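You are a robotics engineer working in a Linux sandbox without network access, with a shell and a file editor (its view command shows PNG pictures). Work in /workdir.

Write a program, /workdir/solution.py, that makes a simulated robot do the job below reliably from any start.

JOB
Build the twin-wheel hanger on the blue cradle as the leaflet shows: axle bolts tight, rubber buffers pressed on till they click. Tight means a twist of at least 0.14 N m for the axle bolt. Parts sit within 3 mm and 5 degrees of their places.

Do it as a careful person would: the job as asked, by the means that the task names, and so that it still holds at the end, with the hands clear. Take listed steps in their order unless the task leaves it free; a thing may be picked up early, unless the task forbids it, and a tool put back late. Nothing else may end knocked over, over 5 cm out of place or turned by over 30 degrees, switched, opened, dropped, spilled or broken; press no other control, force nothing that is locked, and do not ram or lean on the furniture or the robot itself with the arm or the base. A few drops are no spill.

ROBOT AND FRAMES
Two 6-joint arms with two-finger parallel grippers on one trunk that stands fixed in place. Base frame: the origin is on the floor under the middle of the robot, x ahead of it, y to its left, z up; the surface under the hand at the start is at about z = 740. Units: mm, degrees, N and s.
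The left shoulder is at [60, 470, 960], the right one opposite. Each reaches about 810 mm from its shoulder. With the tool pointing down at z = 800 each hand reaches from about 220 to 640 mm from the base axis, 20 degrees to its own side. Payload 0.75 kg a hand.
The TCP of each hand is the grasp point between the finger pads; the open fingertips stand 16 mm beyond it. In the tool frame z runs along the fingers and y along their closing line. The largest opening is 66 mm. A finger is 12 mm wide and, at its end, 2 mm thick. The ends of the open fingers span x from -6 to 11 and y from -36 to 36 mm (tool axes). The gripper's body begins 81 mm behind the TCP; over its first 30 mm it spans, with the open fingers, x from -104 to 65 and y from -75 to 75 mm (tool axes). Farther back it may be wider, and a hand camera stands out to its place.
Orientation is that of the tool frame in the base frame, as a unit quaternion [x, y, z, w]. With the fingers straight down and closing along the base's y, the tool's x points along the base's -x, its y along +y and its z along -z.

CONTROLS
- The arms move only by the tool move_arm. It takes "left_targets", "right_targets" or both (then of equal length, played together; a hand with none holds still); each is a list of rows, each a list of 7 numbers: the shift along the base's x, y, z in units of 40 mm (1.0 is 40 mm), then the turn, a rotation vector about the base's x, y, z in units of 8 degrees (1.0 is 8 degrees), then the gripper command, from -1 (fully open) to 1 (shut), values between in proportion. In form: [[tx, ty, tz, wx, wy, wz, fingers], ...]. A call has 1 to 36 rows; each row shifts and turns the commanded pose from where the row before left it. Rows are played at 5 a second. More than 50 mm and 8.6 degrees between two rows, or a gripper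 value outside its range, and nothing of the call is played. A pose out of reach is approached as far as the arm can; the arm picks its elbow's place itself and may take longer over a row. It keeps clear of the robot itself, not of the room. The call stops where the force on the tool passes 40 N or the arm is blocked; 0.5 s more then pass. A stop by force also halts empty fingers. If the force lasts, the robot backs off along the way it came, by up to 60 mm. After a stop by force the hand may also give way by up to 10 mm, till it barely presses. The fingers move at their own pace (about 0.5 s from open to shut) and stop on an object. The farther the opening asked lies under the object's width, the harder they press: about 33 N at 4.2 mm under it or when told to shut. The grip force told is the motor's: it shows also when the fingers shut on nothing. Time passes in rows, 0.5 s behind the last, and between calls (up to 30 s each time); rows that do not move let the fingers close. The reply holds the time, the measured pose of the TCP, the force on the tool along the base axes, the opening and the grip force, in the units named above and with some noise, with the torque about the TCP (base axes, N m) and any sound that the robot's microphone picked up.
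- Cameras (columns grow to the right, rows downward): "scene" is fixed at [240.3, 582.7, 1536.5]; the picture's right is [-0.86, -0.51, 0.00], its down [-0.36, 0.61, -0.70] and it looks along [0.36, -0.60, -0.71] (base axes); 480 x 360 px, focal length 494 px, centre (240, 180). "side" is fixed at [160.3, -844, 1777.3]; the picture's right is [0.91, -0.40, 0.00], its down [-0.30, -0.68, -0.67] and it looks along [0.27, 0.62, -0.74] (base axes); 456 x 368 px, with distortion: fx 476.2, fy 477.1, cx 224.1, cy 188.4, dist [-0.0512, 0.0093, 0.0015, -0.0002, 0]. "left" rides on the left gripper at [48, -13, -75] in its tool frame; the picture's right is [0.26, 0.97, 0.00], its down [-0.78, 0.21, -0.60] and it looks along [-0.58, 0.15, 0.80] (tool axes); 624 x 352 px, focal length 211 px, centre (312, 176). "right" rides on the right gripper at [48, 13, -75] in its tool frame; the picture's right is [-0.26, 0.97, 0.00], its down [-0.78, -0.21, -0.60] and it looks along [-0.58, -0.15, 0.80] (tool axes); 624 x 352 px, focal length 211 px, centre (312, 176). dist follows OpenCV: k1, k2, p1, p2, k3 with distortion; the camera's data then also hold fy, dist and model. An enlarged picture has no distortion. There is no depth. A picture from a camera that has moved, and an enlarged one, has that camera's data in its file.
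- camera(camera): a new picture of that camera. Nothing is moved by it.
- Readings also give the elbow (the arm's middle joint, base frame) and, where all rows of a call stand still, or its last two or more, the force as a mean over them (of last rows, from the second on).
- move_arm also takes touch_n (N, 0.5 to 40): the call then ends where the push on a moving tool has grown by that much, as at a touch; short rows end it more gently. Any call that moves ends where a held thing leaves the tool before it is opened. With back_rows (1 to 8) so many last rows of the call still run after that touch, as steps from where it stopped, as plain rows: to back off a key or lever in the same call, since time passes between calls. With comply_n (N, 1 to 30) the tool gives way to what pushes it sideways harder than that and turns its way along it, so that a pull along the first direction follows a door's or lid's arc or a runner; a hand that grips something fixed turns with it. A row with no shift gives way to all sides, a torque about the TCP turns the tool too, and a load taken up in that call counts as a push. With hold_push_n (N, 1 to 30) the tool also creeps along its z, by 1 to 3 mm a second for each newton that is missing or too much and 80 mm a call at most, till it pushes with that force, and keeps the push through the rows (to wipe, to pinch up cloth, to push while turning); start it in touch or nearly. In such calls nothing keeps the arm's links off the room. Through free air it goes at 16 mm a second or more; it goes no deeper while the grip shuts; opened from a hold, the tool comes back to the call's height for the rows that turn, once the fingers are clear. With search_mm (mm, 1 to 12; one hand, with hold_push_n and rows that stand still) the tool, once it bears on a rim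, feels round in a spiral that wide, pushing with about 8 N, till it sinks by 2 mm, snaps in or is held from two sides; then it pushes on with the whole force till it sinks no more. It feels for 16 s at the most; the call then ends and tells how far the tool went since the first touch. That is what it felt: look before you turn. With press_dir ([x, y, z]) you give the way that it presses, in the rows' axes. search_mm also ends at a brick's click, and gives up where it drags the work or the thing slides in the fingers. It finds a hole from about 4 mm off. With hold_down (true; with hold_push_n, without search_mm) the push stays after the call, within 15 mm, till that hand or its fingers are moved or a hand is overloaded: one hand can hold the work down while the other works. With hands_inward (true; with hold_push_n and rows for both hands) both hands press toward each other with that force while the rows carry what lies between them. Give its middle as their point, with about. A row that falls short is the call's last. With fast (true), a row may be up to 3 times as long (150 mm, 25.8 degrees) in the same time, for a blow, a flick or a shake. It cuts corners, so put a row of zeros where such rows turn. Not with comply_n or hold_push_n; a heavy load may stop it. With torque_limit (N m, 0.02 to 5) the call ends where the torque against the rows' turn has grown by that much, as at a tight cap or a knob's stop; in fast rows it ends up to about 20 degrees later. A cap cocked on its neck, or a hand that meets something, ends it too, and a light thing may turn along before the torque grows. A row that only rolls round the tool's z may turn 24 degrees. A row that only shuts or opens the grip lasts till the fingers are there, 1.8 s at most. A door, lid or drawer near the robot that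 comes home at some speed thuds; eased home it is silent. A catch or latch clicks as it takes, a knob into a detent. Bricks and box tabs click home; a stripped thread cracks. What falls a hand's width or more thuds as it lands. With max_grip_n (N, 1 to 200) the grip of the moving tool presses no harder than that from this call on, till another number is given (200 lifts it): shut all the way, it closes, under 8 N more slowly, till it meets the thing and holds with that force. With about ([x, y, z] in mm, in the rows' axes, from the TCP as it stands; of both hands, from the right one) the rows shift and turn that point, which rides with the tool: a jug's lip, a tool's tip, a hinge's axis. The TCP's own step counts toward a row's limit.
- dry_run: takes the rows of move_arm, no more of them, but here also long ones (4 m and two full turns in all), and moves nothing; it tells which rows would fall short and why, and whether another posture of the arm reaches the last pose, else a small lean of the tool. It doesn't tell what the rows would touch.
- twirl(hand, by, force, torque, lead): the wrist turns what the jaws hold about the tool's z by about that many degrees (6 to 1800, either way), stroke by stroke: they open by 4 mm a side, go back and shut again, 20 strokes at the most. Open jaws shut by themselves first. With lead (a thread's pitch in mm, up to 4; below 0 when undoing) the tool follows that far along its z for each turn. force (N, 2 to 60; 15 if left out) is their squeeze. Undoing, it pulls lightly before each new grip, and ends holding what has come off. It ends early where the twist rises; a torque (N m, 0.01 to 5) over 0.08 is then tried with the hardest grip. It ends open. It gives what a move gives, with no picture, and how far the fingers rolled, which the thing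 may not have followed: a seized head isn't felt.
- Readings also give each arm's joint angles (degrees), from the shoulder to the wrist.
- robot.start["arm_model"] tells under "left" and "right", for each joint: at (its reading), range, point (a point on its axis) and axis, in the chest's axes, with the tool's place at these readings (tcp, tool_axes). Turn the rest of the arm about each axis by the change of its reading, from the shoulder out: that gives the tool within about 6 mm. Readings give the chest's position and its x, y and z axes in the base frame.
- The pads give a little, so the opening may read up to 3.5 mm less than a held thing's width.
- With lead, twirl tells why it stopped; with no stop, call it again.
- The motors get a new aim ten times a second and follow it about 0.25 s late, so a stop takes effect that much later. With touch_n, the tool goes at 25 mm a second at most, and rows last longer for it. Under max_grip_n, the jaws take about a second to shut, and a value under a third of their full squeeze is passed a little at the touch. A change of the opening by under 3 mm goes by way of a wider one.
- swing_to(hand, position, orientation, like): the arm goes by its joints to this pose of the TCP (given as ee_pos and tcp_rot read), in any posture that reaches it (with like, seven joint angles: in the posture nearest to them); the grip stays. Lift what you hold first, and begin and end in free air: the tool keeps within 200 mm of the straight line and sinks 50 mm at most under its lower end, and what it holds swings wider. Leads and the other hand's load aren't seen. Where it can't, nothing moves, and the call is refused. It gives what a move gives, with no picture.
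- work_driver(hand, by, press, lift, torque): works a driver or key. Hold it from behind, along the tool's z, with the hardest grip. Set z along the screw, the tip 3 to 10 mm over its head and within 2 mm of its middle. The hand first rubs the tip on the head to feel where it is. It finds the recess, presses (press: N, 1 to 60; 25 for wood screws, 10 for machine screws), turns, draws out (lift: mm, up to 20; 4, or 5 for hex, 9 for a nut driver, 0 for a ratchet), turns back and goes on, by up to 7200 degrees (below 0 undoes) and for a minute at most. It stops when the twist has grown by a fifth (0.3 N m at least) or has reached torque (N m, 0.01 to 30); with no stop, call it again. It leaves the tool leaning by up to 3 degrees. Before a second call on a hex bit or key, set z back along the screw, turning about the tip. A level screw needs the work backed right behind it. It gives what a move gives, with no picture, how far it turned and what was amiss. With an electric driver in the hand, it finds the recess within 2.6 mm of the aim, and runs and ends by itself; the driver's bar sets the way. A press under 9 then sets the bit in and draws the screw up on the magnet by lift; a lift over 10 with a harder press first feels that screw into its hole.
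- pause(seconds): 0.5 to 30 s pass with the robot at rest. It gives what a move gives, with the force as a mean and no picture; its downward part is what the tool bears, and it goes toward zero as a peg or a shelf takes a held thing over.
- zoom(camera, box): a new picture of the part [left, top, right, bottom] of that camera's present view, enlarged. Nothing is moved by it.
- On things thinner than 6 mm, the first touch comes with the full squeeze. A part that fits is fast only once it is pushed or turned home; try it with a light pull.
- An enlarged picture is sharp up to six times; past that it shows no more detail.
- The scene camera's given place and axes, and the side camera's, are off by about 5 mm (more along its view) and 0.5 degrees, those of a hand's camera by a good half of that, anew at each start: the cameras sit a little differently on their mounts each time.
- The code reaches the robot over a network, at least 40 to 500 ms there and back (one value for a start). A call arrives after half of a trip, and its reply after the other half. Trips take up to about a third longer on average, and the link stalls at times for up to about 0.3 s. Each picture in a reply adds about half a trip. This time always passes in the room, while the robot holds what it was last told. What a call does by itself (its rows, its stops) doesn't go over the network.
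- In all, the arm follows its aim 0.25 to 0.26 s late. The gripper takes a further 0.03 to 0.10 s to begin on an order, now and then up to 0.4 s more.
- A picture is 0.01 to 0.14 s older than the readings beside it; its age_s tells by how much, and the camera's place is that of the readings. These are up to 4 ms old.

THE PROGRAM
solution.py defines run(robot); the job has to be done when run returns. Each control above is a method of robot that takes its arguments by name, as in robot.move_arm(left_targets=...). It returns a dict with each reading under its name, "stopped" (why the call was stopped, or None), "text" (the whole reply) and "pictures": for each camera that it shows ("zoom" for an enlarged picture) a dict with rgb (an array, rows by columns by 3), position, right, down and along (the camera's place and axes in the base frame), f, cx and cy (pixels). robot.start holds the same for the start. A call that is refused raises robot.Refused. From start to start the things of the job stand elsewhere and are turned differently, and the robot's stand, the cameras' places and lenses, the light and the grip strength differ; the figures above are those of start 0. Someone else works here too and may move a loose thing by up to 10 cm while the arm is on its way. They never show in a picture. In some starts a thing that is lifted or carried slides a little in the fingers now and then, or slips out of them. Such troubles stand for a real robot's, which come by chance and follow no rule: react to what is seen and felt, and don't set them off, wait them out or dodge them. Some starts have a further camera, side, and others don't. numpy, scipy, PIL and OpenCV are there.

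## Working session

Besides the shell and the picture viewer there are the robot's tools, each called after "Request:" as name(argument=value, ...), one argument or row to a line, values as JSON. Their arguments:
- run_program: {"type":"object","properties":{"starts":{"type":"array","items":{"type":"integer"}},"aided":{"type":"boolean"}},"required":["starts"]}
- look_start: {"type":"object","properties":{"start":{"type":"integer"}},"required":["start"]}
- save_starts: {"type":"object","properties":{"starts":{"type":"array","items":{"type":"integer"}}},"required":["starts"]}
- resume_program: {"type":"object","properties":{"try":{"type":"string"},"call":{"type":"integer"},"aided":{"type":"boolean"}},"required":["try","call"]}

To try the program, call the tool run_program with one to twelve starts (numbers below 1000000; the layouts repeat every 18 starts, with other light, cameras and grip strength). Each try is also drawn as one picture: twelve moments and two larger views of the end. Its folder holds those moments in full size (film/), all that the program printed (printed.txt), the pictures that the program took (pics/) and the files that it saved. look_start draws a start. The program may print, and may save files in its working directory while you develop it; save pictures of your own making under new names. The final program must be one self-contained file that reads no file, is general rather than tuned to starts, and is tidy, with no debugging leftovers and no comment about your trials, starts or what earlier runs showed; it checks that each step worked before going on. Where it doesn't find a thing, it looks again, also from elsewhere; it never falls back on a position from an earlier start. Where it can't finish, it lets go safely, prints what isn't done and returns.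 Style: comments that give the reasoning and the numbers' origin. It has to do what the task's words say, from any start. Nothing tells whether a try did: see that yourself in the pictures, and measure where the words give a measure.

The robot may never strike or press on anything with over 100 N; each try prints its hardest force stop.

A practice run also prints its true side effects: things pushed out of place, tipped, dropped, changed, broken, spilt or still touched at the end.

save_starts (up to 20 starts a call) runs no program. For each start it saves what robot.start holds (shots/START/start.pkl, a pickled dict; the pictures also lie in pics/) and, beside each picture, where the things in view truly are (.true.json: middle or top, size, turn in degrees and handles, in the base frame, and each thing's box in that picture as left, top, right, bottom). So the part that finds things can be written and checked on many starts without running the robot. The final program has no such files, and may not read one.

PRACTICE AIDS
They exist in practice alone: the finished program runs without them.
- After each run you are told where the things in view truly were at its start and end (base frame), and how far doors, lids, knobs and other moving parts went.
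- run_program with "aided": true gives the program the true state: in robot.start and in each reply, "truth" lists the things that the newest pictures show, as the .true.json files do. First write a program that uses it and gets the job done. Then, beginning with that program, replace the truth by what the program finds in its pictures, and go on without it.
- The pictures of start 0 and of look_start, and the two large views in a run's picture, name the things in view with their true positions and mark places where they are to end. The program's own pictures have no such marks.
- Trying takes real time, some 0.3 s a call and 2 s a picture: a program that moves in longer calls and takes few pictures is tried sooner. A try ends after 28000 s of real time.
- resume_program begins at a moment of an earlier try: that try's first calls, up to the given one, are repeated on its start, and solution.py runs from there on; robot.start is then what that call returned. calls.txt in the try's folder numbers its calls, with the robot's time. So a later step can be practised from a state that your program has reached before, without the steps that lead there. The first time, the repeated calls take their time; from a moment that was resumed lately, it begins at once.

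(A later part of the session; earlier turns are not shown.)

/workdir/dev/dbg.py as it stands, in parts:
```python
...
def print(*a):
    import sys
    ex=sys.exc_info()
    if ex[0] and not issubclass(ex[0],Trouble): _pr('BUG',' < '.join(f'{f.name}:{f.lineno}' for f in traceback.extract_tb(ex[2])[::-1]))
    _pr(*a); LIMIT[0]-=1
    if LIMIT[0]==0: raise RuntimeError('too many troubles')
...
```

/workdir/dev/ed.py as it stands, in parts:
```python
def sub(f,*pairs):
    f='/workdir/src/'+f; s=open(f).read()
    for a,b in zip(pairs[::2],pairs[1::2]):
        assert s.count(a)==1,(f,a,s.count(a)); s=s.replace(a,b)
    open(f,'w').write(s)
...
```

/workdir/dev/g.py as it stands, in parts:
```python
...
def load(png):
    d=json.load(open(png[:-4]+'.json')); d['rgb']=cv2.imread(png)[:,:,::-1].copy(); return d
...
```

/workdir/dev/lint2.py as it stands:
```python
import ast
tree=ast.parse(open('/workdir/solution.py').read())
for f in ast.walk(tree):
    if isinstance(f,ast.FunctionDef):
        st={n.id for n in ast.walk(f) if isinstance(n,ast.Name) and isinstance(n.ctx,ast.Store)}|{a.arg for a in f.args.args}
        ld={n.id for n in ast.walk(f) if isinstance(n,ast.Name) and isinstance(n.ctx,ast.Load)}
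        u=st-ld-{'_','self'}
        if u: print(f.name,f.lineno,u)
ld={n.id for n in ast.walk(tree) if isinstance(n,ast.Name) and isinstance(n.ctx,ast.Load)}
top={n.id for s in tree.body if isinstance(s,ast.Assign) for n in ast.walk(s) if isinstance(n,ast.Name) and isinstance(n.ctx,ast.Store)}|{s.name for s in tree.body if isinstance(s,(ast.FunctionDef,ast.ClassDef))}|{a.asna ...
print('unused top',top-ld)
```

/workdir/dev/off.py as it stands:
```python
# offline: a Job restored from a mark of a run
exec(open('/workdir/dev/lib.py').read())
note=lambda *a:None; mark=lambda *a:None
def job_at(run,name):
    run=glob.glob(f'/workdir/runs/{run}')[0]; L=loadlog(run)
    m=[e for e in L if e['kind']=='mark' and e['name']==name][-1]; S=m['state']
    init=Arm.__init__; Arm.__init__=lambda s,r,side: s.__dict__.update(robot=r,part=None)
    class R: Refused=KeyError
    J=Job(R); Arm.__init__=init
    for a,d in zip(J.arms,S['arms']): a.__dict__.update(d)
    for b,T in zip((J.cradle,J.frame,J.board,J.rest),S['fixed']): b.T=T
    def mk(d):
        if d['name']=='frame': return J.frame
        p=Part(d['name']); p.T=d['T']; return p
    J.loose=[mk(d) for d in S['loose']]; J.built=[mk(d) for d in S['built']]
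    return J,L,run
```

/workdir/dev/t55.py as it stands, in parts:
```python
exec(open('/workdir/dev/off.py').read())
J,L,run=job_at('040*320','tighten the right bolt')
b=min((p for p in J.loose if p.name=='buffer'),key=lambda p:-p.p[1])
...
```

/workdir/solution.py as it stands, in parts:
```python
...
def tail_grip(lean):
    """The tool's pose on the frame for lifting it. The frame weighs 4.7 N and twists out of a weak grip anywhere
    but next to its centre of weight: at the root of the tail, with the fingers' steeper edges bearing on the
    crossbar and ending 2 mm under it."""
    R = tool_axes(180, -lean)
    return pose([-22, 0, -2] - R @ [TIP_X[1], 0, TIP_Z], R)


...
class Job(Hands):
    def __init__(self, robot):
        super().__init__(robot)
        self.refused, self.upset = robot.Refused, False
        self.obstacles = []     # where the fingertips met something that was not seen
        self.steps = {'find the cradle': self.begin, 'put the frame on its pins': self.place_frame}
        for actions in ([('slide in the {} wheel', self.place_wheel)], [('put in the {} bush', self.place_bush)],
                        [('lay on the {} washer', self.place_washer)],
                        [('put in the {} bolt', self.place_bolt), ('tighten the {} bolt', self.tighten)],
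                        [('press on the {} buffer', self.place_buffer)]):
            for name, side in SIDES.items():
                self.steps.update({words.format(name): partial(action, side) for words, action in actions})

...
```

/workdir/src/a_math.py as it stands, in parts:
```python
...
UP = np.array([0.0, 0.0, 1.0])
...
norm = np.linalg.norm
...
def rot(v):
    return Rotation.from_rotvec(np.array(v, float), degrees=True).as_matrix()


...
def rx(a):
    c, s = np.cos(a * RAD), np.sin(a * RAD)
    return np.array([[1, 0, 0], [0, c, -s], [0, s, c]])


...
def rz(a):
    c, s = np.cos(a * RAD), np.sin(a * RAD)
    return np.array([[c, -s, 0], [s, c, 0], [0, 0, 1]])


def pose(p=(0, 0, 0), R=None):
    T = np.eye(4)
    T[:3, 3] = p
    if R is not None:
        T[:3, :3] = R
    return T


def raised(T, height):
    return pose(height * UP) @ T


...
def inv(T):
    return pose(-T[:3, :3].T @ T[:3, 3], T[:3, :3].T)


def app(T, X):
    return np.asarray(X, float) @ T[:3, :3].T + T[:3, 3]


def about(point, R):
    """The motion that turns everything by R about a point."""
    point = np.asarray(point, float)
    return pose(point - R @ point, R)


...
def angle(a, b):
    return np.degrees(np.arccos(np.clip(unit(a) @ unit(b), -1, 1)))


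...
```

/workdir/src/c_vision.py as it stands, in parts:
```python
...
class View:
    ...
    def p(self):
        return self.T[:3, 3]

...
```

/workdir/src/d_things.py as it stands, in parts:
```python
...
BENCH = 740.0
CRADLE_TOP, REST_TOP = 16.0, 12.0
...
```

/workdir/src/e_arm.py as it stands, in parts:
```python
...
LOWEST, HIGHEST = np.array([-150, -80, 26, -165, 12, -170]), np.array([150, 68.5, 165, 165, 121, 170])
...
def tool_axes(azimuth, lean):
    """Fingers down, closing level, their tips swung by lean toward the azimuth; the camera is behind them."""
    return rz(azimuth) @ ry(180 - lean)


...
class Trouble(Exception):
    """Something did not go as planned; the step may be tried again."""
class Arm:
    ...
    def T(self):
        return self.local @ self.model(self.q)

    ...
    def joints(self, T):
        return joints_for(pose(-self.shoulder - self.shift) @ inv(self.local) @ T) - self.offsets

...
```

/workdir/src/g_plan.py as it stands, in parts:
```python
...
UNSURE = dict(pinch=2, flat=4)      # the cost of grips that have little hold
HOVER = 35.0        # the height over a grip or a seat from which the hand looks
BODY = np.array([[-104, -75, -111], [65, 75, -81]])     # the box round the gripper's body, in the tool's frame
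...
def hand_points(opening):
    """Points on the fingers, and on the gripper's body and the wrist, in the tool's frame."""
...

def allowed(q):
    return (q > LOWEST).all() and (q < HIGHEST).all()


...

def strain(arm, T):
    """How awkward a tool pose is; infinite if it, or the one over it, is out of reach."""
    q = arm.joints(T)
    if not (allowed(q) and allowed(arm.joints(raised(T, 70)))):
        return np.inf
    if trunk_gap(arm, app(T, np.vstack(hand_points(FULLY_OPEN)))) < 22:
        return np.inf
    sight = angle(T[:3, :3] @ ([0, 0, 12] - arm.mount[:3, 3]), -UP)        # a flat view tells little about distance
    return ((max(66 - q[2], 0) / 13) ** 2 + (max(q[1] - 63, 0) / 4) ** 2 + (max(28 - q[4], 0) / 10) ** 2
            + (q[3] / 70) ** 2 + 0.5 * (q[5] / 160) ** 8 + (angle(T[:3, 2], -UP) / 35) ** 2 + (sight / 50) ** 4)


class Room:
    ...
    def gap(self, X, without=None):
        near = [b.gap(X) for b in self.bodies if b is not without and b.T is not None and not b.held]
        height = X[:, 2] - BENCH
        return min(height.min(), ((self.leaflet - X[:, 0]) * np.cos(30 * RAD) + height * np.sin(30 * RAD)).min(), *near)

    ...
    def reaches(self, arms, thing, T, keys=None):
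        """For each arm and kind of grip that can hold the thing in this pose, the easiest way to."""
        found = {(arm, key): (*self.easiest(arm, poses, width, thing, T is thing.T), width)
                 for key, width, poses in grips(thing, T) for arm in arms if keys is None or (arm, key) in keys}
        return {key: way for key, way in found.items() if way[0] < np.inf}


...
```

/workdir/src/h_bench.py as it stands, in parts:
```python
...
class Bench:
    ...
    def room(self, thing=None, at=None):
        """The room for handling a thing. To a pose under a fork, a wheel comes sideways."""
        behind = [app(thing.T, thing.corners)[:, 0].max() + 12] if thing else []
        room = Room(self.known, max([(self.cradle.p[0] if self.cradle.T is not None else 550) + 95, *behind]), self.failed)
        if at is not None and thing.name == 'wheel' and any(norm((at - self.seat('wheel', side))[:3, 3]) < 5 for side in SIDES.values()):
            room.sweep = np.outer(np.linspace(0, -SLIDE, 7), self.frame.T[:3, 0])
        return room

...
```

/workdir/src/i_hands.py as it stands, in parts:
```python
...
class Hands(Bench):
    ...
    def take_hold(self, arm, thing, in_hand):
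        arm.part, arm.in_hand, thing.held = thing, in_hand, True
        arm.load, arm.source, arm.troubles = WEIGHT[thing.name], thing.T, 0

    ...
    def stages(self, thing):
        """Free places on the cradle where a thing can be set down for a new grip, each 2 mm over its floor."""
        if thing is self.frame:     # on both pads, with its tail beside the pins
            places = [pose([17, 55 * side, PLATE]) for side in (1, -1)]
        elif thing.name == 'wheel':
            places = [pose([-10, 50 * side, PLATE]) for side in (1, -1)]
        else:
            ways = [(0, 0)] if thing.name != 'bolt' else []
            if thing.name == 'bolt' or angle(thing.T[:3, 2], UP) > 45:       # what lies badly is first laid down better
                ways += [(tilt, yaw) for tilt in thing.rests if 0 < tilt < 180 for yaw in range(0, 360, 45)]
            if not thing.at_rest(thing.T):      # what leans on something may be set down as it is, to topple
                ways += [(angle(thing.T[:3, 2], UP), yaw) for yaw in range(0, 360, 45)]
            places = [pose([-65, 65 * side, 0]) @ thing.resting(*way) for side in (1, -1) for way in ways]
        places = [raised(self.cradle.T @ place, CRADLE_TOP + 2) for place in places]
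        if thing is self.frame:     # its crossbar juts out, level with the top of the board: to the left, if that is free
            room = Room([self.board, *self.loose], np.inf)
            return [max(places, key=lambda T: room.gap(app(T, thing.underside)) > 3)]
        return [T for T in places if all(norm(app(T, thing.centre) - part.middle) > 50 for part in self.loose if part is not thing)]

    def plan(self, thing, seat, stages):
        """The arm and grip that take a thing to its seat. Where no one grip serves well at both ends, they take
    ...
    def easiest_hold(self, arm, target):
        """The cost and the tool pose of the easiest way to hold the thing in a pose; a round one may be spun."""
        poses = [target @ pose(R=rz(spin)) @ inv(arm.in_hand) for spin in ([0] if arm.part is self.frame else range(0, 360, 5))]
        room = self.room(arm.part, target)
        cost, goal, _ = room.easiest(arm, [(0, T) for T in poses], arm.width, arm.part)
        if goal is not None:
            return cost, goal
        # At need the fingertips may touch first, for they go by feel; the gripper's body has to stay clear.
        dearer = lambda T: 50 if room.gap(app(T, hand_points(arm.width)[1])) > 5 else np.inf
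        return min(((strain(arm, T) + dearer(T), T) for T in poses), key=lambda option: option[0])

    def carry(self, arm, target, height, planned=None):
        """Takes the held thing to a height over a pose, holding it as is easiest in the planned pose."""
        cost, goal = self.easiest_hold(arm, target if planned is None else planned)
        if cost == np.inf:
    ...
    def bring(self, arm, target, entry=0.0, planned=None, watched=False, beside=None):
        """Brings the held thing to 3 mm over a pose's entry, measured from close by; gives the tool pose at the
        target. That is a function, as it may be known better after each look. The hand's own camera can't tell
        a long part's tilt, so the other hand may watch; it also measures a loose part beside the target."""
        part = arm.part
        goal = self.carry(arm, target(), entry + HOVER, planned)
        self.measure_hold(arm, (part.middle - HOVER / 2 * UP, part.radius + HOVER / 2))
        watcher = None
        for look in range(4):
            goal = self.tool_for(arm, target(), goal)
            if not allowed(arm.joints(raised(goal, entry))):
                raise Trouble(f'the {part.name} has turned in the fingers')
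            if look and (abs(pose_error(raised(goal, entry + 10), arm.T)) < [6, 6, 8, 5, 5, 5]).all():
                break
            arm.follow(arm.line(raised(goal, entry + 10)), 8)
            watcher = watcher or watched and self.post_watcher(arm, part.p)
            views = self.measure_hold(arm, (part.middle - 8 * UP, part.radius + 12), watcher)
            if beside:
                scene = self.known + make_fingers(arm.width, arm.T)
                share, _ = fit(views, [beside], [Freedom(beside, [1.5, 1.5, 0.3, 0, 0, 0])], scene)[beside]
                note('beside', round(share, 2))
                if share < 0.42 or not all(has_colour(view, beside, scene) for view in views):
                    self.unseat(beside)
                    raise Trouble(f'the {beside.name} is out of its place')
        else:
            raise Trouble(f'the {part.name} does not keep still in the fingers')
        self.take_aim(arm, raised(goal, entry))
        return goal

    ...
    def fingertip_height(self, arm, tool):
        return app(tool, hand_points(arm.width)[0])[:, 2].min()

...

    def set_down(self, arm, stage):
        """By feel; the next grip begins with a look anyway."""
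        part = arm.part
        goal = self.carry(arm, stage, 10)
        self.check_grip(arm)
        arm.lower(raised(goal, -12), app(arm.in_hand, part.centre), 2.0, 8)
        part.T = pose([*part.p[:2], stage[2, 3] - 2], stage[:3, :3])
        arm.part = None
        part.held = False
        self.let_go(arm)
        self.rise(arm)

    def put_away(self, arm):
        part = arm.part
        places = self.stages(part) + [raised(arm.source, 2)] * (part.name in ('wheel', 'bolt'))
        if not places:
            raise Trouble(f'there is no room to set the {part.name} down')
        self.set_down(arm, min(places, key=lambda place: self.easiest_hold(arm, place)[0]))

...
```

```bash
cd /workdir && cat src/e_arm.py
```

```text
# ----------------------------------------------------------------------------------------------
# The arms
# ----------------------------------------------------------------------------------------------

# Links as in robot.start["arm_model"]. The upper arm has a kink of 59.55 mm.
UPPER_ARM, KINK, FOREARM, HAND = np.hypot(300, 59.55), np.degrees(np.arctan2(59.55, 300)), 300.0, 199.75
# The joints' ranges less a margin for their lag; the wrist keeps clear of its singular, straight pose.
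LOWEST, HIGHEST = np.array([-150, -80, 26, -165, 12, -170]), np.array([150, 68.5, 165, 165, 121, 170])
SOFTNESS = np.array([0.3, 0.21, 0.16, 0.7, 0.58, 5.5])      # degrees for each N m, from pressing on the bench
WIND_UP = np.array([1.2, 1.8, 1.2, 1.5, 1.5, 2.5])          # a tool that is stuck is pushed by no more: some 6 to 10 N
MOST_LAG = np.array([0.7, 1.1, 1.4, 0.7, 0.8, 1.1])         # a steady lag beyond this comes from a touch, not from the joints
FULLY_OPEN = 66.0


def chain(q):
    """A point on each joint's axis, the axes and the tool's pose, all from the shoulder."""
    waist = rz(q[0])
    forearm = waist @ ry(q[1] + q[2])
    rolled = forearm @ rz(q[3])
    R = rolled @ ry(q[4]) @ rz(q[5])
    elbow = UPPER_ARM * (waist @ ry(q[1] + KINK))[:, 2]
    wrist = elbow + FOREARM * forearm[:, 2]
    return (np.array([0 * UP, 0 * UP, elbow, wrist, wrist, wrist]),
            np.array([UP, waist[:, 1], waist[:, 1], forearm[:, 2], rolled[:, 1], R[:, 2]]), pose(wrist + HAND * R[:, 2], R))


def jacobian(q, point=(0, 0, 0)):
    """The shift (mm) of a point in the tool's frame and the tool's turn, for each degree of each joint."""
    points, axes, T = chain(q)
    return np.r_[np.cross(axes, app(T, point) - points).T * RAD, axes.T]


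def joints_for(T):
    """The elbow-up joint angles for a tool pose given from the shoulder; out of reach the arm is straight."""
    wrist = T[:3, 3] - HAND * T[:3, 2]
    d, slope = norm(wrist), angle(UP, wrist)
    a, b = (np.degrees(np.arccos(np.clip((m * m + d * d - n * n) / (2 * m * d), -1, 1)))
            for m, n in ((UPPER_ARM, FOREARM), (FOREARM, UPPER_ARM)))
    M = (rz(heading(wrist)) @ ry(slope + b)).T @ T[:3, :3]
    return np.array([heading(wrist), slope - a - KINK, a + b + KINK, heading(M[:, 2]), angle(UP, M[:, 2]), heading([-M[2, 0], M[2, 1]])])


def tool_axes(azimuth, lean):
    """Fingers down, closing level, their tips swung by lean toward the azimuth; the camera is behind them."""
    return rz(azimuth) @ ry(180 - lean)


def pose_error(wanted, actual, point=(0, 0, 0)):
    return np.r_[app(wanted, point) - app(actual, point), rotvec(wanted[:3, :3] @ actual[:3, :3].T)]


class Trouble(Exception):
    """Something did not go as planned; the step may be tried again."""


class Arm:
    """One arm, moved by true poses.

    Two errors lie between a command and where the tool gets to. The joints lag behind their aims by their sag and by a
    band of friction: both are learnt from the readings (lag) and added to each command. The readings are
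    off by joint offsets, which the hand's camera measures (offsets, shift), and by a small rest that holds
    only near the last picture (local)."""

    def __init__(self, robot, side):
        self.robot, self.side = robot, side
        self.shoulder = np.round(robot.start['chest position']) + [60, 470 * SIDES[side], 0]
        self.offsets, self.shift, self.local = np.zeros(6), np.zeros(3), np.eye(4)
        # All places are counted from the cradle, so the shift and the waist also take up the error of its first guess.
        askew = np.r_[1, np.zeros(5), np.cross(UP, self.shoulder - [500, 0, 0]) * RAD]
        self.model_doubt = np.diag([0.7, 0.6, 0.6, 2, 1.2, 2.5, 15, 15, 2]) ** 2 + 1.5 ** 2 * np.outer(askew, askew)
        self.reset_lag()
        self.way, self.opening, self.load = np.zeros(6), FULLY_OPEN, 0.0
        self.part = self.in_hand = self.source = self.aim = self.grey = None
        self.troubles, self.clicked = 0, False
        self.take(robot.start)
        self.mount = inv(self.read) @ Picture(robot.start['pictures'][side]).read

    # ---- readings and the model ----

    def take(self, reply):
        self.read = pose(reply[self.side + '_ee_pos'], Rotation.from_quat(reply[self.side + '_tcp_rot']).as_matrix())
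        self.q = joints_for(pose(-self.shoulder) @ self.read)
        self.width, self.squeeze = reply[self.side + '_gripper_width'], reply[self.side + '_finger_force']
        self.twist = reply[self.side + '_moment'][2]
        self.clicked |= any(line.startswith('heard') and ('snap' in line or 'click' in line) for line in reply['text'].splitlines())
        self.carry_along()

    def carry_along(self):
        if self.part:
            self.part.T = self.T @ self.in_hand

    def model(self, q):
        return pose(self.shoulder + self.shift) @ chain(q + self.offsets)[2]

    @property
    def T(self):
        return self.local @ self.model(self.q)

    def links(self, q):
        """Points along the middle of the forearm and of the hand."""
        points, _, T = chain(q)
        return self.shoulder + self.shift + np.vstack([np.linspace(points[2], points[3], 10), np.linspace(points[3], T[:3, 3], 8)])

    def joints(self, T):
        return joints_for(pose(-self.shoulder - self.shift) @ inv(self.local) @ T) - self.offsets

    def sag(self, q, push=0.0):
        """How far the aims must lie from the joints to bear the arm and its load, and to push down (N)."""
        points, axes, T = chain(q)
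        elbow, wrist = points[2], points[3]
        # Weights in N with their places and the number of joints that bear them.
        weights = ((6.0, elbow * 2 / 3, 2), (5.6, (elbow + wrist) / 2, 3), (7.5, app(T, [-20, 0, -100]), 6),
                   (self.load - push, app(T, [0, 0, 10]), 6))
        return SOFTNESS * sum(w / 1000 * (np.cross(p - points, UP) * axes).sum(1) * (np.arange(6) < n) for w, p, n in weights)

    def aim_for(self, q, push=0.0):
        return q + self.sag(q, push) + self.lag[:6] + self.way * self.lag[6:]

    def reset_lag(self):
        """Each joint's steady lag and half the width of its band (degrees), as they are on average."""
        self.lag = np.r_[np.zeros(6), 0.22, 0.85, 0.36, 0.12, 0.05, 0.3]
        self.lag_doubt = np.diag(np.r_[0.1, 0.4, 0.4, 0.3, 0.3, 0.3, 0.08, 0.12, 0.12, 0.06, 0.04, 0.08]) ** 2

    def learn_lag(self, travelled):
        """A Kalman step on the joints that were at an edge of their band. Aims jitter by 0.7 mm and 0.25 degrees."""
        self.lag_doubt[:6, :6] += np.diag([0.3, 1, 1, 1, 1, 1]) * 0.2 ** 2 * min(0.02 + travelled / 150, 1)
        use = (abs(self.way) == 1) | (np.arange(6) >= 3)
        to_joints = np.linalg.inv(jacobian(self.q))
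        noise = to_joints @ np.diag([0.7] * 3 + [0.25] * 3) ** 2 @ to_joints.T + 0.07 ** 2 * np.eye(6)
        H = np.c_[np.eye(6), np.diag(self.way)][use]
        gain = self.lag_doubt @ H.T @ np.linalg.inv(H @ self.lag_doubt @ H.T + noise[use][:, use])
        self.lag += gain @ np.clip(self.aim - self.aim_for(self.q), -1, 1)[use]
        self.lag[:6] = np.clip(self.lag[:6], -MOST_LAG, MOST_LAG)
        self.lag_doubt -= gain @ H @ self.lag_doubt

    # ---- commands ----

    def swing(self, q):
        """Goes to these joints by an absolute command; rows are relative, so this tells where the aim is."""
        aim = np.clip(q, LOWEST - 3, HIGHEST + 1) + self.sag(q) + self.lag[:6]
        T = pose(self.shoulder) @ chain(aim)[2]
        like = np.insert(aim * ([-1, 1, 1, -1, 1, -1] if self.side == 'left' else 1), 2, 0)
        self.take(self.robot.swing_to(hand=self.side, position=T[:3, 3].tolist(), like=like.tolist(),
                                      orientation=Rotation.from_matrix(T[:3, :3]).as_quat().tolist()))
        self.aim, self.way = aim, np.zeros(6)

    def play(self, aims, **options):
        """Plays a row for each aim (more if it is too long for one)."""
        poses, rows = [chain(u)[2] for u in [self.aim, *aims]], []
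        for a, b in zip(poses, poses[1:]):
            step = pose_error(b, a)
            n = int(max(norm(step[:3]) / 48, norm(step[3:]) / 8.4)) + 1
            rows += [[*(step[:3] / n / 40).tolist(), *(step[3:] / n / 8).tolist(), float(1 - 2 * self.opening / FULLY_OPEN)]] * n
        self.aim = aims[-1]
        for i in range(0, len(rows), 36):
            reply = self.robot.move_arm(**{self.side + '_targets': rows[i:i + 36]}, **options)
            self.take(reply)
            if reply['stopped']:
                raise Trouble(f"the {self.side} arm was {reply['stopped']}")

    def aims_along(self, path, push=0.0):
        """Aims that take the joints along a path; each is put at the edge of its band that it moves toward."""
        aims, rest = [], self.q.copy()
        for q in path:
            moving = abs(q - rest) > 0.08
            self.way, rest = np.where(moving, np.sign(q - rest), self.way), np.where(moving, q, rest)
            aims.append(self.aim_for(q, push))
        return aims

    def follow(self, path, speed=40.0, opening=None, fingers_first=False, push=None):
        """Along a path of joint angles at up to speed mm a row, easing out so that nothing overshoots.
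        With a push (N, downward) the tool is in touch with something; otherwise it has to arrive."""
        path = np.array([self.q, *path])
        if abs(np.diff(path, axis=0)).max() > 90:
            raise Trouble(f'the {self.side} wrist would have to turn over on its way')
        poses = [chain(q)[2] for q in path]
        steps = [pose_error(b, a) for a, b in zip(poses, poses[1:])]
        length = np.cumsum([0] + [max(norm(s[:3]), 5 * norm(s[3:]), 4.5 * abs(d).max(), 1e-6) for s, d in zip(steps, np.diff(path, axis=0))])
        marks, step = [length[-1]], min(speed, 5.0)
        while marks[0] > 1.3 * step:
            marks.insert(0, marks[0] - step)
            step = min(speed, 2.5 * step)
        self.opening = self.opening if opening is None else opening
        aims = self.aims_along(np.array([np.interp(marks, length, joint) for joint in path.T]).T, push or 0)
        self.play([self.aim] * fingers_first + aims + aims[-1:] * int(length[-1] > 40))
        if push is None:
            short = pose_error(chain(path[-1])[2], chain(self.q)[2])
            if norm(short[:3]) > 18 or norm(short[3:]) > 5:     # three times what the joints' friction explains
                self.reset_lag()
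                raise Trouble(f'the {self.side} arm did not get where it was sent')
            self.learn_lag(length[-1])

    def line(self, goal, start=None):
        """Joint angles along the straight way to a pose."""
        start = self.T if start is None else start
        step = pose_error(goal, start)
        n = int(max(norm(step[:3]) / 10, norm(step[3:]) / 4)) + 1
        return [self.joints(pose(start[:3, 3] + step[:3] * s, rot(step[3:] * s) @ start[:3, :3])) for s in np.arange(1, n + 1) / n]

    def nudge(self, goal, point, planned=np.zeros(6)):
        """One small step that brings a point of the tool toward its goal; gives the shift that was commanded.

        Each mm of command adds jitter, so the step is kept close to the planned one, and a joint doesn't turn
        back across its band for a small gain: the others make up for it, at the price of up to 1.5 degrees."""
        error = pose_error(goal, self.T, point)
        scale = np.array([0.2, 0.2, 0.4] + [1.5 if norm(error[3:]) < 1.5 else 0.12] * 3)
        moving = np.array([100, 30, 30, 60, 80, 8])
        turning_back = np.array([60, 150, 100, 0, 0, 8]) * (planned * self.way >= -abs(planned[:3]).max() / 4)      # unless it is planned to
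        A, error, options = jacobian(self.q, point) / scale[:, None], error / scale, []
        for free in product((True, False), repeat=4):
            free = np.r_[free[:3], True, True, free[3]]
            B = A * free
            step = np.linalg.solve(B.T @ B + np.diag(moving), B.T @ error + moving * planned * free)
            options.append((((B @ step - error) ** 2 + moving * (step - planned) ** 2 + turning_back * (step * self.way < 0)).sum(), step))
        step = min(options, key=lambda option: option[0])[1]
        way = np.where(abs(step) > [0, 0, 0, 0.05, 0.03, 0], np.sign(step), self.way)
        aim, self.way = self.aim + (way - self.way) * self.lag[6:], way
        lead = aim - self.aim_for(self.q)
        step = np.clip(step, np.minimum(-WIND_UP - lead, 0), np.maximum(WIND_UP - lead, 0))
        self.play([aim + step])
        return jacobian(self.q, point)[:3] @ step

    def settle(self, goal, point, within=0.5, tries=4):
        for _ in range(tries):
            error = pose_error(goal, self.T, point)
            if norm(error[:2]) < within and abs(error[2]) < 1.2 and norm(error[3:]) < 2:
                break
            self.nudge(goal, point)

    def lead(self, point):
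        """How far the command lies sideways of a point of the tool, beyond what the joints' lag explains."""
        return jacobian(self.q, point)[:2] @ (self.aim - self.aim_for(self.q))

    def lower(self, goal, point, step=1.5, give=8.0, guided=-np.inf, patience=0, way=None, caught=lambda: False):
        """Takes a point of the tool straight down to its goal, and tells how high over that it ends.

        The arm is soft, so a touch shows as a command that runs ahead of the tool: give (mm) of that, 2 to 3 N,
        ends it. With patience it first feels round for a hole in so many steps of a spiral. Under the height
        guided, or once it is caught, the hole leads the way and nothing is corrected sideways. A way gives the
        pose for each height."""
        ahead, felt, way = 0.0, 0, way or partial(raised, goal)
        for _ in range(80 + patience):
            error = pose_error(goal, self.T, point)[:3]
            height, touching, led = -error[2], ahead > give, -error[2] < guided or caught()
            if height < 0.4 or (touching and (felt >= patience or led)):
                break
            felt += touching
            aside = -error * [1, 1, 0] if led else 0.06 * felt * rz(35 * felt)[:, 0]
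            down = 0 if touching else min(step, max(height / 2, 0.6))
            commanded = self.nudge(pose(aside) @ way(height - down), point, self.joints(way(height - down)) - self.joints(way(height)))
            sunk = height + pose_error(goal, self.T, point)[2]
            ahead = max(ahead + max(-commanded[2], down / 3) - sunk, 0)      # a wound-up arm takes no more steps, but is stuck too
        return -pose_error(goal, self.T, point)[2]

    def relax(self):
        """Puts each aim in the middle of its band: the arm stays where it is and presses on nothing."""
        self.way = np.zeros(6)
        self.play([self.aim_for(self.q)])

    def set_fingers(self, opening, **options):
        self.opening = min(opening, FULLY_OPEN)
        self.play([self.aim] * 2, **options)

    # ---- the hand's camera ----

    def look(self, *spots):
        """A picture, and an enlarged one of each spot (centre, radius)."""
        view = View(Picture(self.robot.camera(camera=self.side)['pictures'][self.side]), self.T @ self.mount)
        view.q, view.grey, view.fingers = self.q, self.grey, make_fingers(self.width, inv(self.mount))
        view.mask_fingers(view.pictures[0])
        for centre, radius in spots:
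            self.enlarge(view, centre, radius)
        return view

    def enlarge(self, view, centre, radius):
        wide = view.pictures[0]
        depth = max(app(inv(view.T), centre)[2], 20)
        half = wide.size / 2 * np.clip(2.3 * radius * wide.f / depth / wide.size[1], 1 / 6, 0.8)     # sharp up to six times
        middle = np.clip(view.project(centre), half, wide.size - half)
        reply = self.robot.zoom(camera=self.side, box=np.r_[middle - half, middle + half].tolist())
        view.pictures.append(Picture(reply['pictures']['zoom']))
        view.mask_fingers(view.pictures[-1])

    def enlarged(self, view, centre, radius):
        """A copy of a view, with the wide picture and a new enlarged one."""
        close = copy(view)
        close.pictures = view.pictures[:1]
        self.enlarge(close, centre, radius)
        return close

    def find_mount(self, view):
        """The camera sits some mm off its given place on the hand: the fingers in its pictures tell where."""
        self.enlarge(view, app(self.T, [0, 0, 8]), 48)
        fingers, seen = make_fingers(self.width, np.eye(4)), View(view.pictures[0], self.mount.copy())
        seen.pictures = view.pictures
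        for finger in fingers:
            finger.held = True
        found = fit(seen, fingers, [Freedom(seen, [3, 3, 3, 0.25, 0.25, 0.25])])
        if min(share for share, _ in found.values()) < 0.5:
            raise Trouble(f'the {self.side} fingers are not to be made out')
        self.mount, view.T, view.fingers = seen.T, self.T @ seen.T, make_fingers(self.width, inv(seen.T))
        for picture in view.pictures:
            view.mask_fingers(picture)

    def sighting_jacobian(self, q):
        return np.c_[jacobian(q + self.offsets, self.mount[:3, 3]), np.eye(6, 3)]

    def camera_doubt(self, q):
        """How far the camera may be off the model: by its own doubt, and by 1 mm and 0.3 degrees that it can't explain."""
        H = self.sighting_jacobian(q)
        return H @ self.model_doubt @ H.T + np.diag([1.0] * 3 + [0.3] * 3) ** 2

    def believe(self, view, doubt):
        """A Kalman step on the model; and from here on the tool is taken to be where this fitted view puts it."""
        H = self.sighting_jacobian(view.q)
        before = self.camera_doubt(view.q)
        gain = self.model_doubt @ H.T @ np.linalg.inv(before)
        step = gain @ pose_error(view.T, self.model(view.q) @ self.mount)
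        self.offsets, self.shift = self.offsets + step[:6], self.shift + step[6:]
        self.model_doubt = self.model_doubt - gain @ (before - doubt) @ gain.T
        self.local = view.T @ inv(self.mount) @ inv(self.model(view.q))
        self.carry_along()
```

```bash
cd /workdir && grep -n "43 N" runs/042_start356/calls.txt | cut -c1-200 | head; tail -8 runs/042_start356/calls.txt | cut -c1-420; grep -n "def resting" -A14 src/d_things.py; grep -n "def at_rest" -A5 src/d_things.py; grep -n "rests" src/d_things.py; python3 - <<'E'
import pickle,glob
f=glob.glob('/workdir/shots/*/start.pkl')[0]
S=pickle.load(open(f,'rb'))
print([j['range'] for j in S['arm_model']['right']['joints']] if 'joints' in S['arm_model']['right'] else S['arm_model']['right'])
E
```

```text
916 1816.2 s move_arm
917 1817.4 s swing_to
918 1821.2 s swing_to
919 1822.7 s move_arm
920 1823.8 s swing_to
921 1827.8 s swing_to
922 1829.1 s move_arm
923 1830.3 s swing_to
101:    def resting(self, tilt, yaw):
102-        """Its pose on a floor at z = 0, its middle over the origin and its top tilted toward the yaw."""
103-        R = rz(yaw) @ ry(tilt)
104-        return pose([*(-R[:2, 2] * self.height / 2), max(r * np.sin(tilt * RAD) - z * np.cos(tilt * RAD) for z, r in self.rims)], R)
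105-
106-
107-# Cross-sections of a finger in the tool's frame: z, then x from and to, and y from and to, counted from
108-# half the opening. The first two span its wedge, whose inner face falls back by 4.6 degrees.
109-TIP_Z, TIP_X = 16.0, (-2.2, 7.7)
110-FINGER_WEDGE = [(TIP_Z, *TIP_X, 0.15, 1.8), (-58, -25.7, 23.3, 6.15, 31.8)]
111-FINGER_ROOT = [(-40, -21, 21, 4, 26), (-47, -23, 27, 4, 28), (-53, -25, 30, 4, 30), (-80, -25, 30, 4, 38)]
112-
113-
114-def make_fingers(opening, tool):
115-    def hull(sections, side):
98:    def at_rest(self, T):
99-        return min(abs(angle(T[:3, 2], UP) - tilt) for tilt in self.rests) < 15
100-
101-    def resting(self, tilt, yaw):
102-        """Its pose on a floor at z = 0, its middle over the origin and its top tilted toward the yaw."""
103-        R = rz(yaw) @ ry(tilt)
73:        self.rests, hiding = dict(bush=(0, 82, 180), bolt=(80, 180), buffer=(0, 90, 180)).get(name, (0,)), []
99:        return min(abs(angle(T[:3, 2], UP) - tilt) for tilt in self.rests) < 15
{'at': [19.9, -12.19, 0.0, 104.29, 0.02, 88.9, 19.75], 'range': [[-175.0, 175.0], [-104.0, 70.0], [0.0, 0.0], [2.0, 178.0], [-175.0, 175.0], [-105.0, 126.0], [-175.0, 175.0]], 'point': [[60.0, -470.0, -48.0], [60.0, -470.0, 0.0], [60.0, -470.0, 0.0], [55.2, -471.7, 305.8], [243.1, -403.7, 298.5], [337.1, -369.7, 294.8], [335.3, -370.3, 190.1]], 'axis': [[0.0, 0.0, 1.0], [-0.3405, 0.9403, 0.0], [0.0, 0.0, 0.0], [-0.3405, 0.9403, 0.0], [0.9396, 0.3402, -0.0366], [-0.3404, 0.9403, 0.0004], [-0.0165, -0.0056, -0.9998]], 'slides': [False, False, False, False, False, False, False], 'tcp': [333.8, -370.8, 95.1], 'tool_axes': [[-0.9999, -0.0019, 0.0158], [-0.002, 1.0, -0.0055], [-0.0157, -0.0056, -0.9999]]}
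```

```bash
cd /workdir && cat > /tmp/t1.py <<'E'
exec(open('/workdir/dev/off.py').read())
import time
J,L,run=job_at('041*324','put in the right bush')
seat=J.seat('washer',1)
w=min([p for p in J.loose if p.name=='washer'],key=lambda p:norm(p.p-seat[:3,3]))
t=time.time()
here,there=(J.room(w,T).reaches(J.arms,w,T) for T in (w.T,seat))
print('washer',w.p.round(),'seat',seat[:3,3].round())
for k in sorted([k for k in here if k in there],key=lambda k:here[k][0]+there[k][0])[:8]:
    a=k[0]; print(a.side,k[1],round(here[k][0],1),round(there[k][0],1),a.joints(there[k][1]).round(1),a.joints(raised(there[k][1],70)).round(1))
c=J.plan(w,seat,J.stages(w)); print(c[0],c[1].side,c[2],c[3] is not None, time.time()-t)
E
timeout 200 python3 /tmp/t1.py
```

```text
washer [ 538. -181.  769.] seat [575.  41. 787.]
right (-50, 'flat') 3.4 6.7 [  48.2   65.4   45.5  -27.6   21.4 -146.4] [  48.2   58.5   45.3  -21.9   27.9 -152.6]
right (-45, 'flat') 2.3 8.6 [ 43.4  67.9  37.4  12.5  30.7 161.7] [ 43.4  62.   35.8   9.9  38.2 164.9]
right (-50, 'top') 3.8 9.0 [  48.1   66.2   44.2  -27.1   21.7 -146.9] [  48.1   59.3   44.1  -21.6   28.2 -152.9]
right (45, 'flat') 7.1 13.5 [44.9 68.2 36.2  2.2 30.4 -4. ] [44.9 62.5 34.1  1.3 38.3 -2.9]
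right (50, 'flat') 9.2 12.0 [44.8 65.1 45.2  5.3 19.6 -7.1] [44.8 58.4 44.7  3.3 26.8 -5. ]
right (50, 'top') 9.2 13.6 [44.8 65.7 44.3  5.2 19.8 -7. ] [44.8 59.  44.   3.3 26.9 -4.9]
right (55, 'flat') 11.5 14.2 [ 50.1  65.6  47.1 -52.3  20.8  61.9] [ 50.1  58.4  47.7 -41.6  25.6  50.2]
right (55, 'top') 11.5 15.4 [ 50.   66.4  45.9 -51.5  21.   61. ] [ 50.   59.1  46.6 -41.1  25.8  49.7]
12.81533910821031 right (-50, 'top') False 17.859558582305908
```

```bash
cd /workdir && cp -r src /tmp/src_bak_1740 && cat > /tmp/ed1.py <<'E'
exec(open('/workdir/dev/ed.py').read())
sub('g_plan.py','''def allowed(q):
    return (q > LOWEST).all() and (q < HIGHEST).all()
''','''def allowed(q, spare=0.0):
    return (q > LOWEST - spare).all() and (q < HIGHEST + spare).all()
''')
sub('g_plan.py','''def strain(arm, T):
    """How awkward a tool pose is; infinite if it, or the one over it, is out of reach."""
    q = arm.joints(T)
    if not (allowed(q) and allowed(arm.joints(raised(T, 70)))):
''','''def strain(arm, T, spare=0.0):
    """How awkward a tool pose is; infinite if it, or the one over it, is out of reach."""
    q = arm.joints(T)
    if not (allowed(q, spare) and allowed(arm.joints(raised(T, 70)), spare)):
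''')
sub('g_plan.py','''HOVER = 35.0 ''','''SPARE = 1.0         # so many degrees of a joint's margin may be used up by what is measured after a plan is made
HOVER = 35.0 ''')
sub('i_hands.py','''        # At need the fingertips may touch first, for they go by feel; the gripper's body has to stay clear.
        dearer = lambda T: 50 if room.gap(app(T, hand_points(arm.width)[1])) > 5 else np.inf
        return min(((strain(arm, T) + dearer(T), T) for T in poses), key=lambda option: option[0])
''','''        # At need the fingertips may touch first, for they go by feel; the gripper's body has to stay clear.
        dearer = lambda T: 50 if self.body_gap(arm, T) > 5 else np.inf
        return min(((strain(arm, T, SPARE) + dearer(T), T) for T in poses), key=lambda option: option[0])

    def body_gap(self, arm, T):
        return self.room(arm.part).gap(app(T, hand_points(arm.width)[1]))
''')
sub('i_hands.py','''            if not allowed(arm.joints(raised(goal, entry))):
                raise''','''            there = raised(goal, entry)
            if not allowed(arm.joints(there), SPARE) or self.body_gap(arm, there) < 0 or angle(there[:3, 2], arm.T[:3, 2]) > 25:
                raise''')
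sub('i_hands.py','''    def set_down(self, arm, stage):
        """By feel; the next grip begins with a look anyway."""
        part = arm.part
        goal = self.carry(arm, stage, 10)
''','''    def set_down(self, arm, stage, tipped=None):
        """By feel; the next grip begins with a look anyway. From a tipped pose the thing is to fall back."""
        part = arm.part
        goal = self.carry(arm, stage if tipped is None else tipped, 10)
''')
sub('i_hands.py','''        part = arm.part
        places = self.stages(part) + [raised(arm.source, 2)] * (part.name in ('wheel', 'bolt'))
        if not places:
            raise Trouble(f'there is no room to set the {part.name} down')
        self.set_down(arm, min(places, key=lambda place: self.easiest_hold(arm, place)[0]))
''','''        """Sets the held thing down, tipped as little as the hand's reach and room allow."""
        part, places = arm.part, self.stages(arm.part)
        if part.name in ('wheel', 'bolt') or not places:        # the others come off pegs
            places.append(raised(arm.source, 2))
        lowest = lambda T: app(T, part.corners)[:, 2].min()
        for tilt in (0, 5, 15, 30, 45, 60, 90):
            options = []
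            for place, yaw in product(places, range(0, 360, 60) if tilt else [0]):
                tipped = about(app(place, part.centre), rot(tilt * rz(yaw)[:, 0])) @ place
                tipped = raised(tipped, lowest(place) - lowest(tipped))
                options.append((self.easiest_hold(arm, tipped)[0], place, tipped))
            cost, place, tipped = min(options, key=lambda option: option[0])
            if cost < np.inf:
                return self.set_down(arm, place, tipped)
        raise Trouble(f'there is no room to set the {part.name} down')
''')
E
python3 /tmp/ed1.py; grep -n "def rot\b" -A3 src/a_math.py; grep -n "def rot(" -A3 src/a_math.py; grep -n "def about" -A4 src/a_math.py; grep -n "corners" src/b_shapes.py src/d_things.py | head; cat dev/lib.py | head -20; cat dev/final.py
```

```text
27:def rot(v):
28-    return Rotation.from_rotvec(np.array(v, float), degrees=True).as_matrix()
29-
30-
27:def rot(v):
28-    return Rotation.from_rotvec(np.array(v, float), degrees=True).as_matrix()
29-
30-
75:def about(point, R):
76-    """The motion that turns everything by R about a point."""
77-    point = np.asarray(point, float)
78-    return pose(point - R @ point, R)
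79-
src/b_shapes.py:15:    """Points spread along a straight edge, clear of its corners, with their direction."""
src/b_shapes.py:28:    """The convex solid round some corners. With creases, edges between two seen faces count too."""
src/b_shapes.py:30:    def __init__(self, corners, material, creases=False):
src/b_shapes.py:31:        self.corners, self.material, self.creases = np.array(corners, float), MATERIAL[material], creases
src/b_shapes.py:32:        hull = ConvexHull(self.corners)
src/b_shapes.py:39:                    a, b = self.corners[np.delete(triangle, k)]
src/b_shapes.py:40:                    forward = np.cross(b - a, self.corners[triangle[k]] - a) @ self.normals[face[i]] > 0
src/d_things.py:39:    frame.corners = np.array([(x, s * y, 0) for x, y in ((-130, 18), (-22, 118), (22, 118), (33, 63)) for s in (1, -1)])
src/d_things.py:85:        elif name == 'bolt':        # the head, across its corners
src/d_things.py:95:        self.corners = np.array(hexagon(self.width, 0) + hexagon(self.width, self.height))
import glob as _g
for _f in sorted(_g.glob('/workdir/src/[a-y]_*.py')): exec(compile(open(_f).read(),_f,'exec'))
import json,pickle,glob,sys,time
np.set_printoptions(precision=2,suppress=True,linewidth=200)
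def loadpic(png):
    d=json.load(open(png[:-4]+'.json')); d['rgb']=cv2.imread(png)[:,:,::-1].copy(); return d
def overlay(view,pic,bodies,scene=(),s=1):
    im=cv2.resize(pic.rgb,None,fx=s,fy=s,interpolation=cv2.INTER_CUBIC).copy()
    for b in bodies:
        e=Edges(view,pic,b,list(bodies)+list(scene))
        if not len(e): continue
        pl,cl=e.peaks(3); ok=((abs(pl)<1.3)&(cl>.25)).any(1)
        for (u,v),k in zip(e.uv*s,ok): cv2.circle(im,(int(u),int(v)),0 if s==1 else 1,(0,255,0) if k else (255,0,255),-1)
    return im
def sheet(ims,cols,out='/workdir/dev/m.png',scale=1):
    w=max(i.shape[1] for i in ims);h=max(i.shape[0] for i in ims)
    M=np.zeros(((len(ims)+cols-1)//cols*h,w*cols,3),np.uint8)
    for k,i in enumerate(ims): M[k//cols*h:k//cols*h+i.shape[0],k%cols*w:k%cols*w+i.shape[1]]=i
    if scale!=1: M=cv2.resize(M,None,fx=scale,fy=scale,interpolation=cv2.INTER_AREA)
    cv2.imwrite(out,M[:,:,::-1])
import glob,re
s=''.join(open(f).read() for f in sorted(glob.glob('/workdir/src/[a-z]_*.py')))
s=open('/workdir/dev/head.txt').read()+''.join(l for l in s.splitlines(True) if not re.match(r'\s*(note|mark)\(',l))
for a,b in [('cost, arm, key, stage = self.plan','_, arm, key, stage = self.plan')]:
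    assert s.count(a)==1,a; s=s.replace(a,b)
compile(s,'s','exec'); assert 'note(' not in s and 'mark(' not in s
open('/workdir/solution.py','w').write(s)
```

```bash
cd /workdir && cat > /tmp/t2.py <<'E'
exec(open('/workdir/dev/off.py').read())
import time
def fake(arm,place,tipped=None):
    T=place if tipped is None else tipped
    c,g=J.easiest_hold(arm,T)
    print('   set down',arm.part.name,'at',(inv(J.cradle.T)@T)[:3,3].round(),'tilt',round(angle(T[:3,2],UP)),'base tilt',round(angle(place[:3,2],UP)),'cost',round(c,1),'lean',round(angle(g[:3,2],-UP)),'q',arm.joints(g).round(),'bodygap',round(J.body_gap(arm,g)),'tips',round(J.fingertip_height(arm,g)-BENCH-CRADLE_TOP,1))
J,L,run=job_at('041*324','put in the right bush'); J.set_down=fake
seat=J.seat('washer',1)
w=min([p for p in J.loose if p.name=='washer'],key=lambda p:norm(p.p-seat[:3,3]))
arm=J.arms[1]; T0=w.T
for lean in (-45,-50,-55,50):
    w.T=T0; w.held=False
    way=J.room(w).reaches([arm],w,w.T,[(arm,(lean,'top'))]).get((arm,(lean,'top')))
    if not way: continue
    J.take_hold(arm,w,inv(way[1])@w.T); t=time.time()
    c,g=J.easiest_hold(arm,seat); print(lean,'seat cost',round(c,1),arm.joints(g).round(1),round(J.body_gap(arm,raised(g,2))))
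    J.put_away(arm); print('   ',round(time.time()-t,1),'s')
arm.part=None; w.held=False; w.T=T0
J,L,run=job_at('041*338','tighten the right bolt'); J.set_down=fake
seat=J.seat('buffer',1); arm=J.arms[0]
b=min([p for p in J.loose if p.name=='buffer'],key=lambda p:norm(p.p-seat[:3,3])); T0=b.T
for lean,roll in ((35,0),(75,0),(-75,0),(35,40),(90,20)):
    tool=pose(app(T0,b.grip*UP),tool_axes(0,lean)@rx(roll)); b.T=T0
    J.take_hold(arm,b,inv(tool)@T0); b.T=raised(seat,50); t=time.time()
    c,g=J.easiest_hold(arm,seat); print('buffer',lean,roll,'seat cost',round(c,1),round(J.body_gap(arm,raised(g,12))))
    J.put_away(arm); print('   ',round(time.time()-t,1),'s')
E
timeout 250 python3 /tmp/t2.py
```

```text
-45 seat cost 8.9 [  47.2   68.2   37.4  -13.6   29.8 -162.4] 18
   set down washer at [-65. -65.  18.] tilt 0 base tilt 0 cost 6.5 lean 45 q [ 60.  57.  66. -55.  61. -68.] bodygap 11 tips -1.2
    0.4 s
-50 seat cost 7.7 [  47.3   65.8   45.1  -20.3   20.  -155.7] 10
   set down washer at [-65.  65.  19.] tilt 5 base tilt 0 cost 5.1 lean 45 q [  59.   59.   62.  -53.   27. -108.] bodygap 12 tips -0.4
    2.2 s
50 seat cost 12.5 [ 47.   65.9  44.  -16.9  20.6  20.2] 22
   set down washer at [-65. -65.  18.] tilt 0 base tilt 0 cost 12.7 lean 50 q [ 61.  58.  67. -61.  61. 116.] bodygap 33 tips -1.2
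    0.5 s
buffer 35 0 seat cost 7.0 28
   set down buffer at [-65. -65.  18.] tilt 0 base tilt 0 cost 54.3 lean 35 q [ -58.   54.   67.   35.   70. -117.] bodygap 42 tips -2.6
    1.2 s
buffer 75 0 seat cost inf -5
   set down buffer at [-67. -66.  21.] tilt 15 base tilt 0 cost 14.9 lean 60 q [ -64.   59.   72.   62.   75. -129.] bodygap 17 tips 2.5
    4.6 s
buffer -75 0 seat cost inf -128
   set down buffer at [-69. -67.  23.] tilt 30 base tilt 0 cost 2.2 lean 45 q [-61.  53.  74.  49.  67.  60.] bodygap 18 tips 5.5
    8.1 s
buffer 35 40 seat cost 58.2 15
   set down buffer at [-65.  66.  19.] tilt 5 base tilt 0 cost 55.6 lean 48 q [-17.  50.  82. -45.  79.  89.] bodygap 12 tips -8.6
    3.5 s
buffer 90 20 seat cost inf -25
   set down buffer at [-69. -67.  23.] tilt 30 base tilt 0 cost 14.7 lean 60 q [ -64.   58.   72.   62.   75. -129.] bodygap 18 tips 3.7
    5.2 s
```

```bash
cd /workdir && cat > /tmp/t3.py <<'E'
exec(open('/workdir/dev/off.py').read())
import time
J,L,run=job_at('041*324','put in the right bush')
seat=J.seat('washer',1)
w=min([p for p in J.loose if p.name=='washer'],key=lambda p:norm(p.p-seat[:3,3]))
for st in J.stages(w):
    w.T=raised(st,-2); t=time.time()
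    c=J.plan(w,seat,[]); print((inv(J.cradle.T)@st)[:3,3].round(),round(c[0],1),c[1] and c[1].side,c[2],round(time.time()-t))
E
timeout 100 python3 /tmp/t3.py & python3 dev/final.py && python3 dev/lint2.py; python3 dev/lint.py | grep -E "undefined|globals|methods|attrs"; diff /tmp/sol_042.py solution.py; wait
```

```text
unused top set()
unused globals []
unused methods []
unused attrs []
1168a1169
> SPARE = 1.0         # so many degrees of a joint's margin may be used up by what is measured after a plan is made
1250,1251c1251,1252
< def allowed(q):
<     return (q > LOWEST).all() and (q < HIGHEST).all()
---
> def allowed(q, spare=0.0):
>     return (q > LOWEST - spare).all() and (q < HIGHEST + spare).all()
1258c1259
< def strain(arm, T):
---
> def strain(arm, T, spare=0.0):
1261c1262
<     if not (allowed(q) and allowed(arm.joints(raised(T, 70)))):
---
>     if not (allowed(q, spare) and allowed(arm.joints(raised(T, 70)), spare)):
1868,1869c1869,1873
<         dearer = lambda T: 50 if room.gap(app(T, hand_points(arm.width)[1])) > 5 else np.inf
<         return min(((strain(arm, T) + dearer(T), T) for T in poses), key=lambda option: option[0])
---
>         dearer = lambda T: 50 if self.body_gap(arm, T) > 5 else np.inf
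>         return min(((strain(arm, T, SPARE) + dearer(T), T) for T in poses), key=lambda option: option[0])
> 
>     def body_gap(self, arm, T):
>         return self.room(arm.part).gap(app(T, hand_points(arm.width)[1]))
1892c1896,1897
<             if not allowed(arm.joints(raised(goal, entry))):
---
>             there = raised(goal, entry)
>             if not allowed(arm.joints(there), SPARE) or self.body_gap(arm, there) < 0 or angle(there[:3, 2], arm.T[:3, 2]) > 25:
1958,1959c1963,1964
<     def set_down(self, arm, stage):
<         """By feel; the next grip begins with a look anyway."""
---
>     def set_down(self, arm, stage, tipped=None):
>         """By feel; the next grip begins with a look anyway. From a tipped pose the thing is to fall back."""
1961c1966
<         goal = self.carry(arm, stage, 10)
---
>         goal = self.carry(arm, stage if tipped is None else tipped, 10)
1971,1975c1976,1990
<         part = arm.part
<         places = self.stages(part) + [raised(arm.source, 2)] * (part.name in ('wheel', 'bolt'))
<         if not places:
<             raise Trouble(f'there is no room to set the {part.name} down')
<         self.set_down(arm, min(places, key=lambda place: self.easiest_hold(arm, place)[0]))
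---
>         """Sets the held thing down, tipped as little as the hand's reach and room allow."""
>         part, places = arm.part, self.stages(arm.part)
>         if part.name in ('wheel', 'bolt') or not places:        # the others come off pegs
>             places.append(raised(arm.source, 2))
>         lowest = lambda T: app(T, part.corners)[:, 2].min()
>         for tilt in (0, 5, 15, 30, 45, 60, 90):
>             options = []
>             for place, yaw in product(places, range(0, 360, 60) if tilt else [0]):
>                 tipped = about(app(place, part.centre), rot(tilt * rz(yaw)[:, 0])) @ place
>                 tipped = raised(tipped, lowest(place) - lowest(tipped))
>                 options.append((self.easiest_hold(arm, tipped)[0], place, tipped))
>             cost, place, tipped = min(options, key=lambda option: option[0])
>             if cost < np.inf:
>                 return self.set_down(arm, place, tipped)
>         raise Trouble(f'there is no room to set the {part.name} down')
[-65.  65.  18.] 9.8 left (-35, 'flat') 26
[-65. -65.  18.] 10.3 left (-40, 'flat') 27
```

```bash
cd /workdir && cat > /tmp/t4.py <<'E'
exec(open('/workdir/dev/off.py').read())
def fake(arm,place,tipped=None):
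    c,g=J.easiest_hold(arm,tipped); print(arm.part.name,(inv(J.cradle.T)@tipped)[:3,3].round(),abs(tipped-place).max(),round(c,1))
J,L,run=job_at('041*324','find the cradle'); J.set_down=fake
print(J.frame.T is not None,[p.name for p in J.loose])
if J.frame.T is not None:
    arm=J.arms[0]; J.take_hold(arm,J.frame,inv(tail_grip(20))); J.put_away(arm); J.frame.held=False
for name,lean in (('wheel',30),('bush',30),('bolt',30)):
    ps=[p for p in J.loose if p.name==name]
    if not ps: continue
    p=ps[0]; arm=J.arms[1]
    tool=pose(app(p.T,p.grip*UP),tool_axes(0,lean)); J.take_hold(arm,p,inv(tool)@p.T); J.put_away(arm); p.held=False
E
timeout 100 python3 /tmp/t4.py; cp solution.py /tmp/sol_043.py; md5sum solution.py
```

```text
True ['wheel', 'bush', 'bush', 'washer', 'washer', 'buffer', 'buffer', 'wheel', 'bolt']
frame [17. 55. 22.] 0.0 4.6
wheel [-120.   31.    3.] 0.0 3.0
bush [-65. -65.  18.] 0.0 2.9
bolt [-44. -65.  22.] 0.0 1.3
87623d6b554ffc97c389460760a7b43d  solution.py
```

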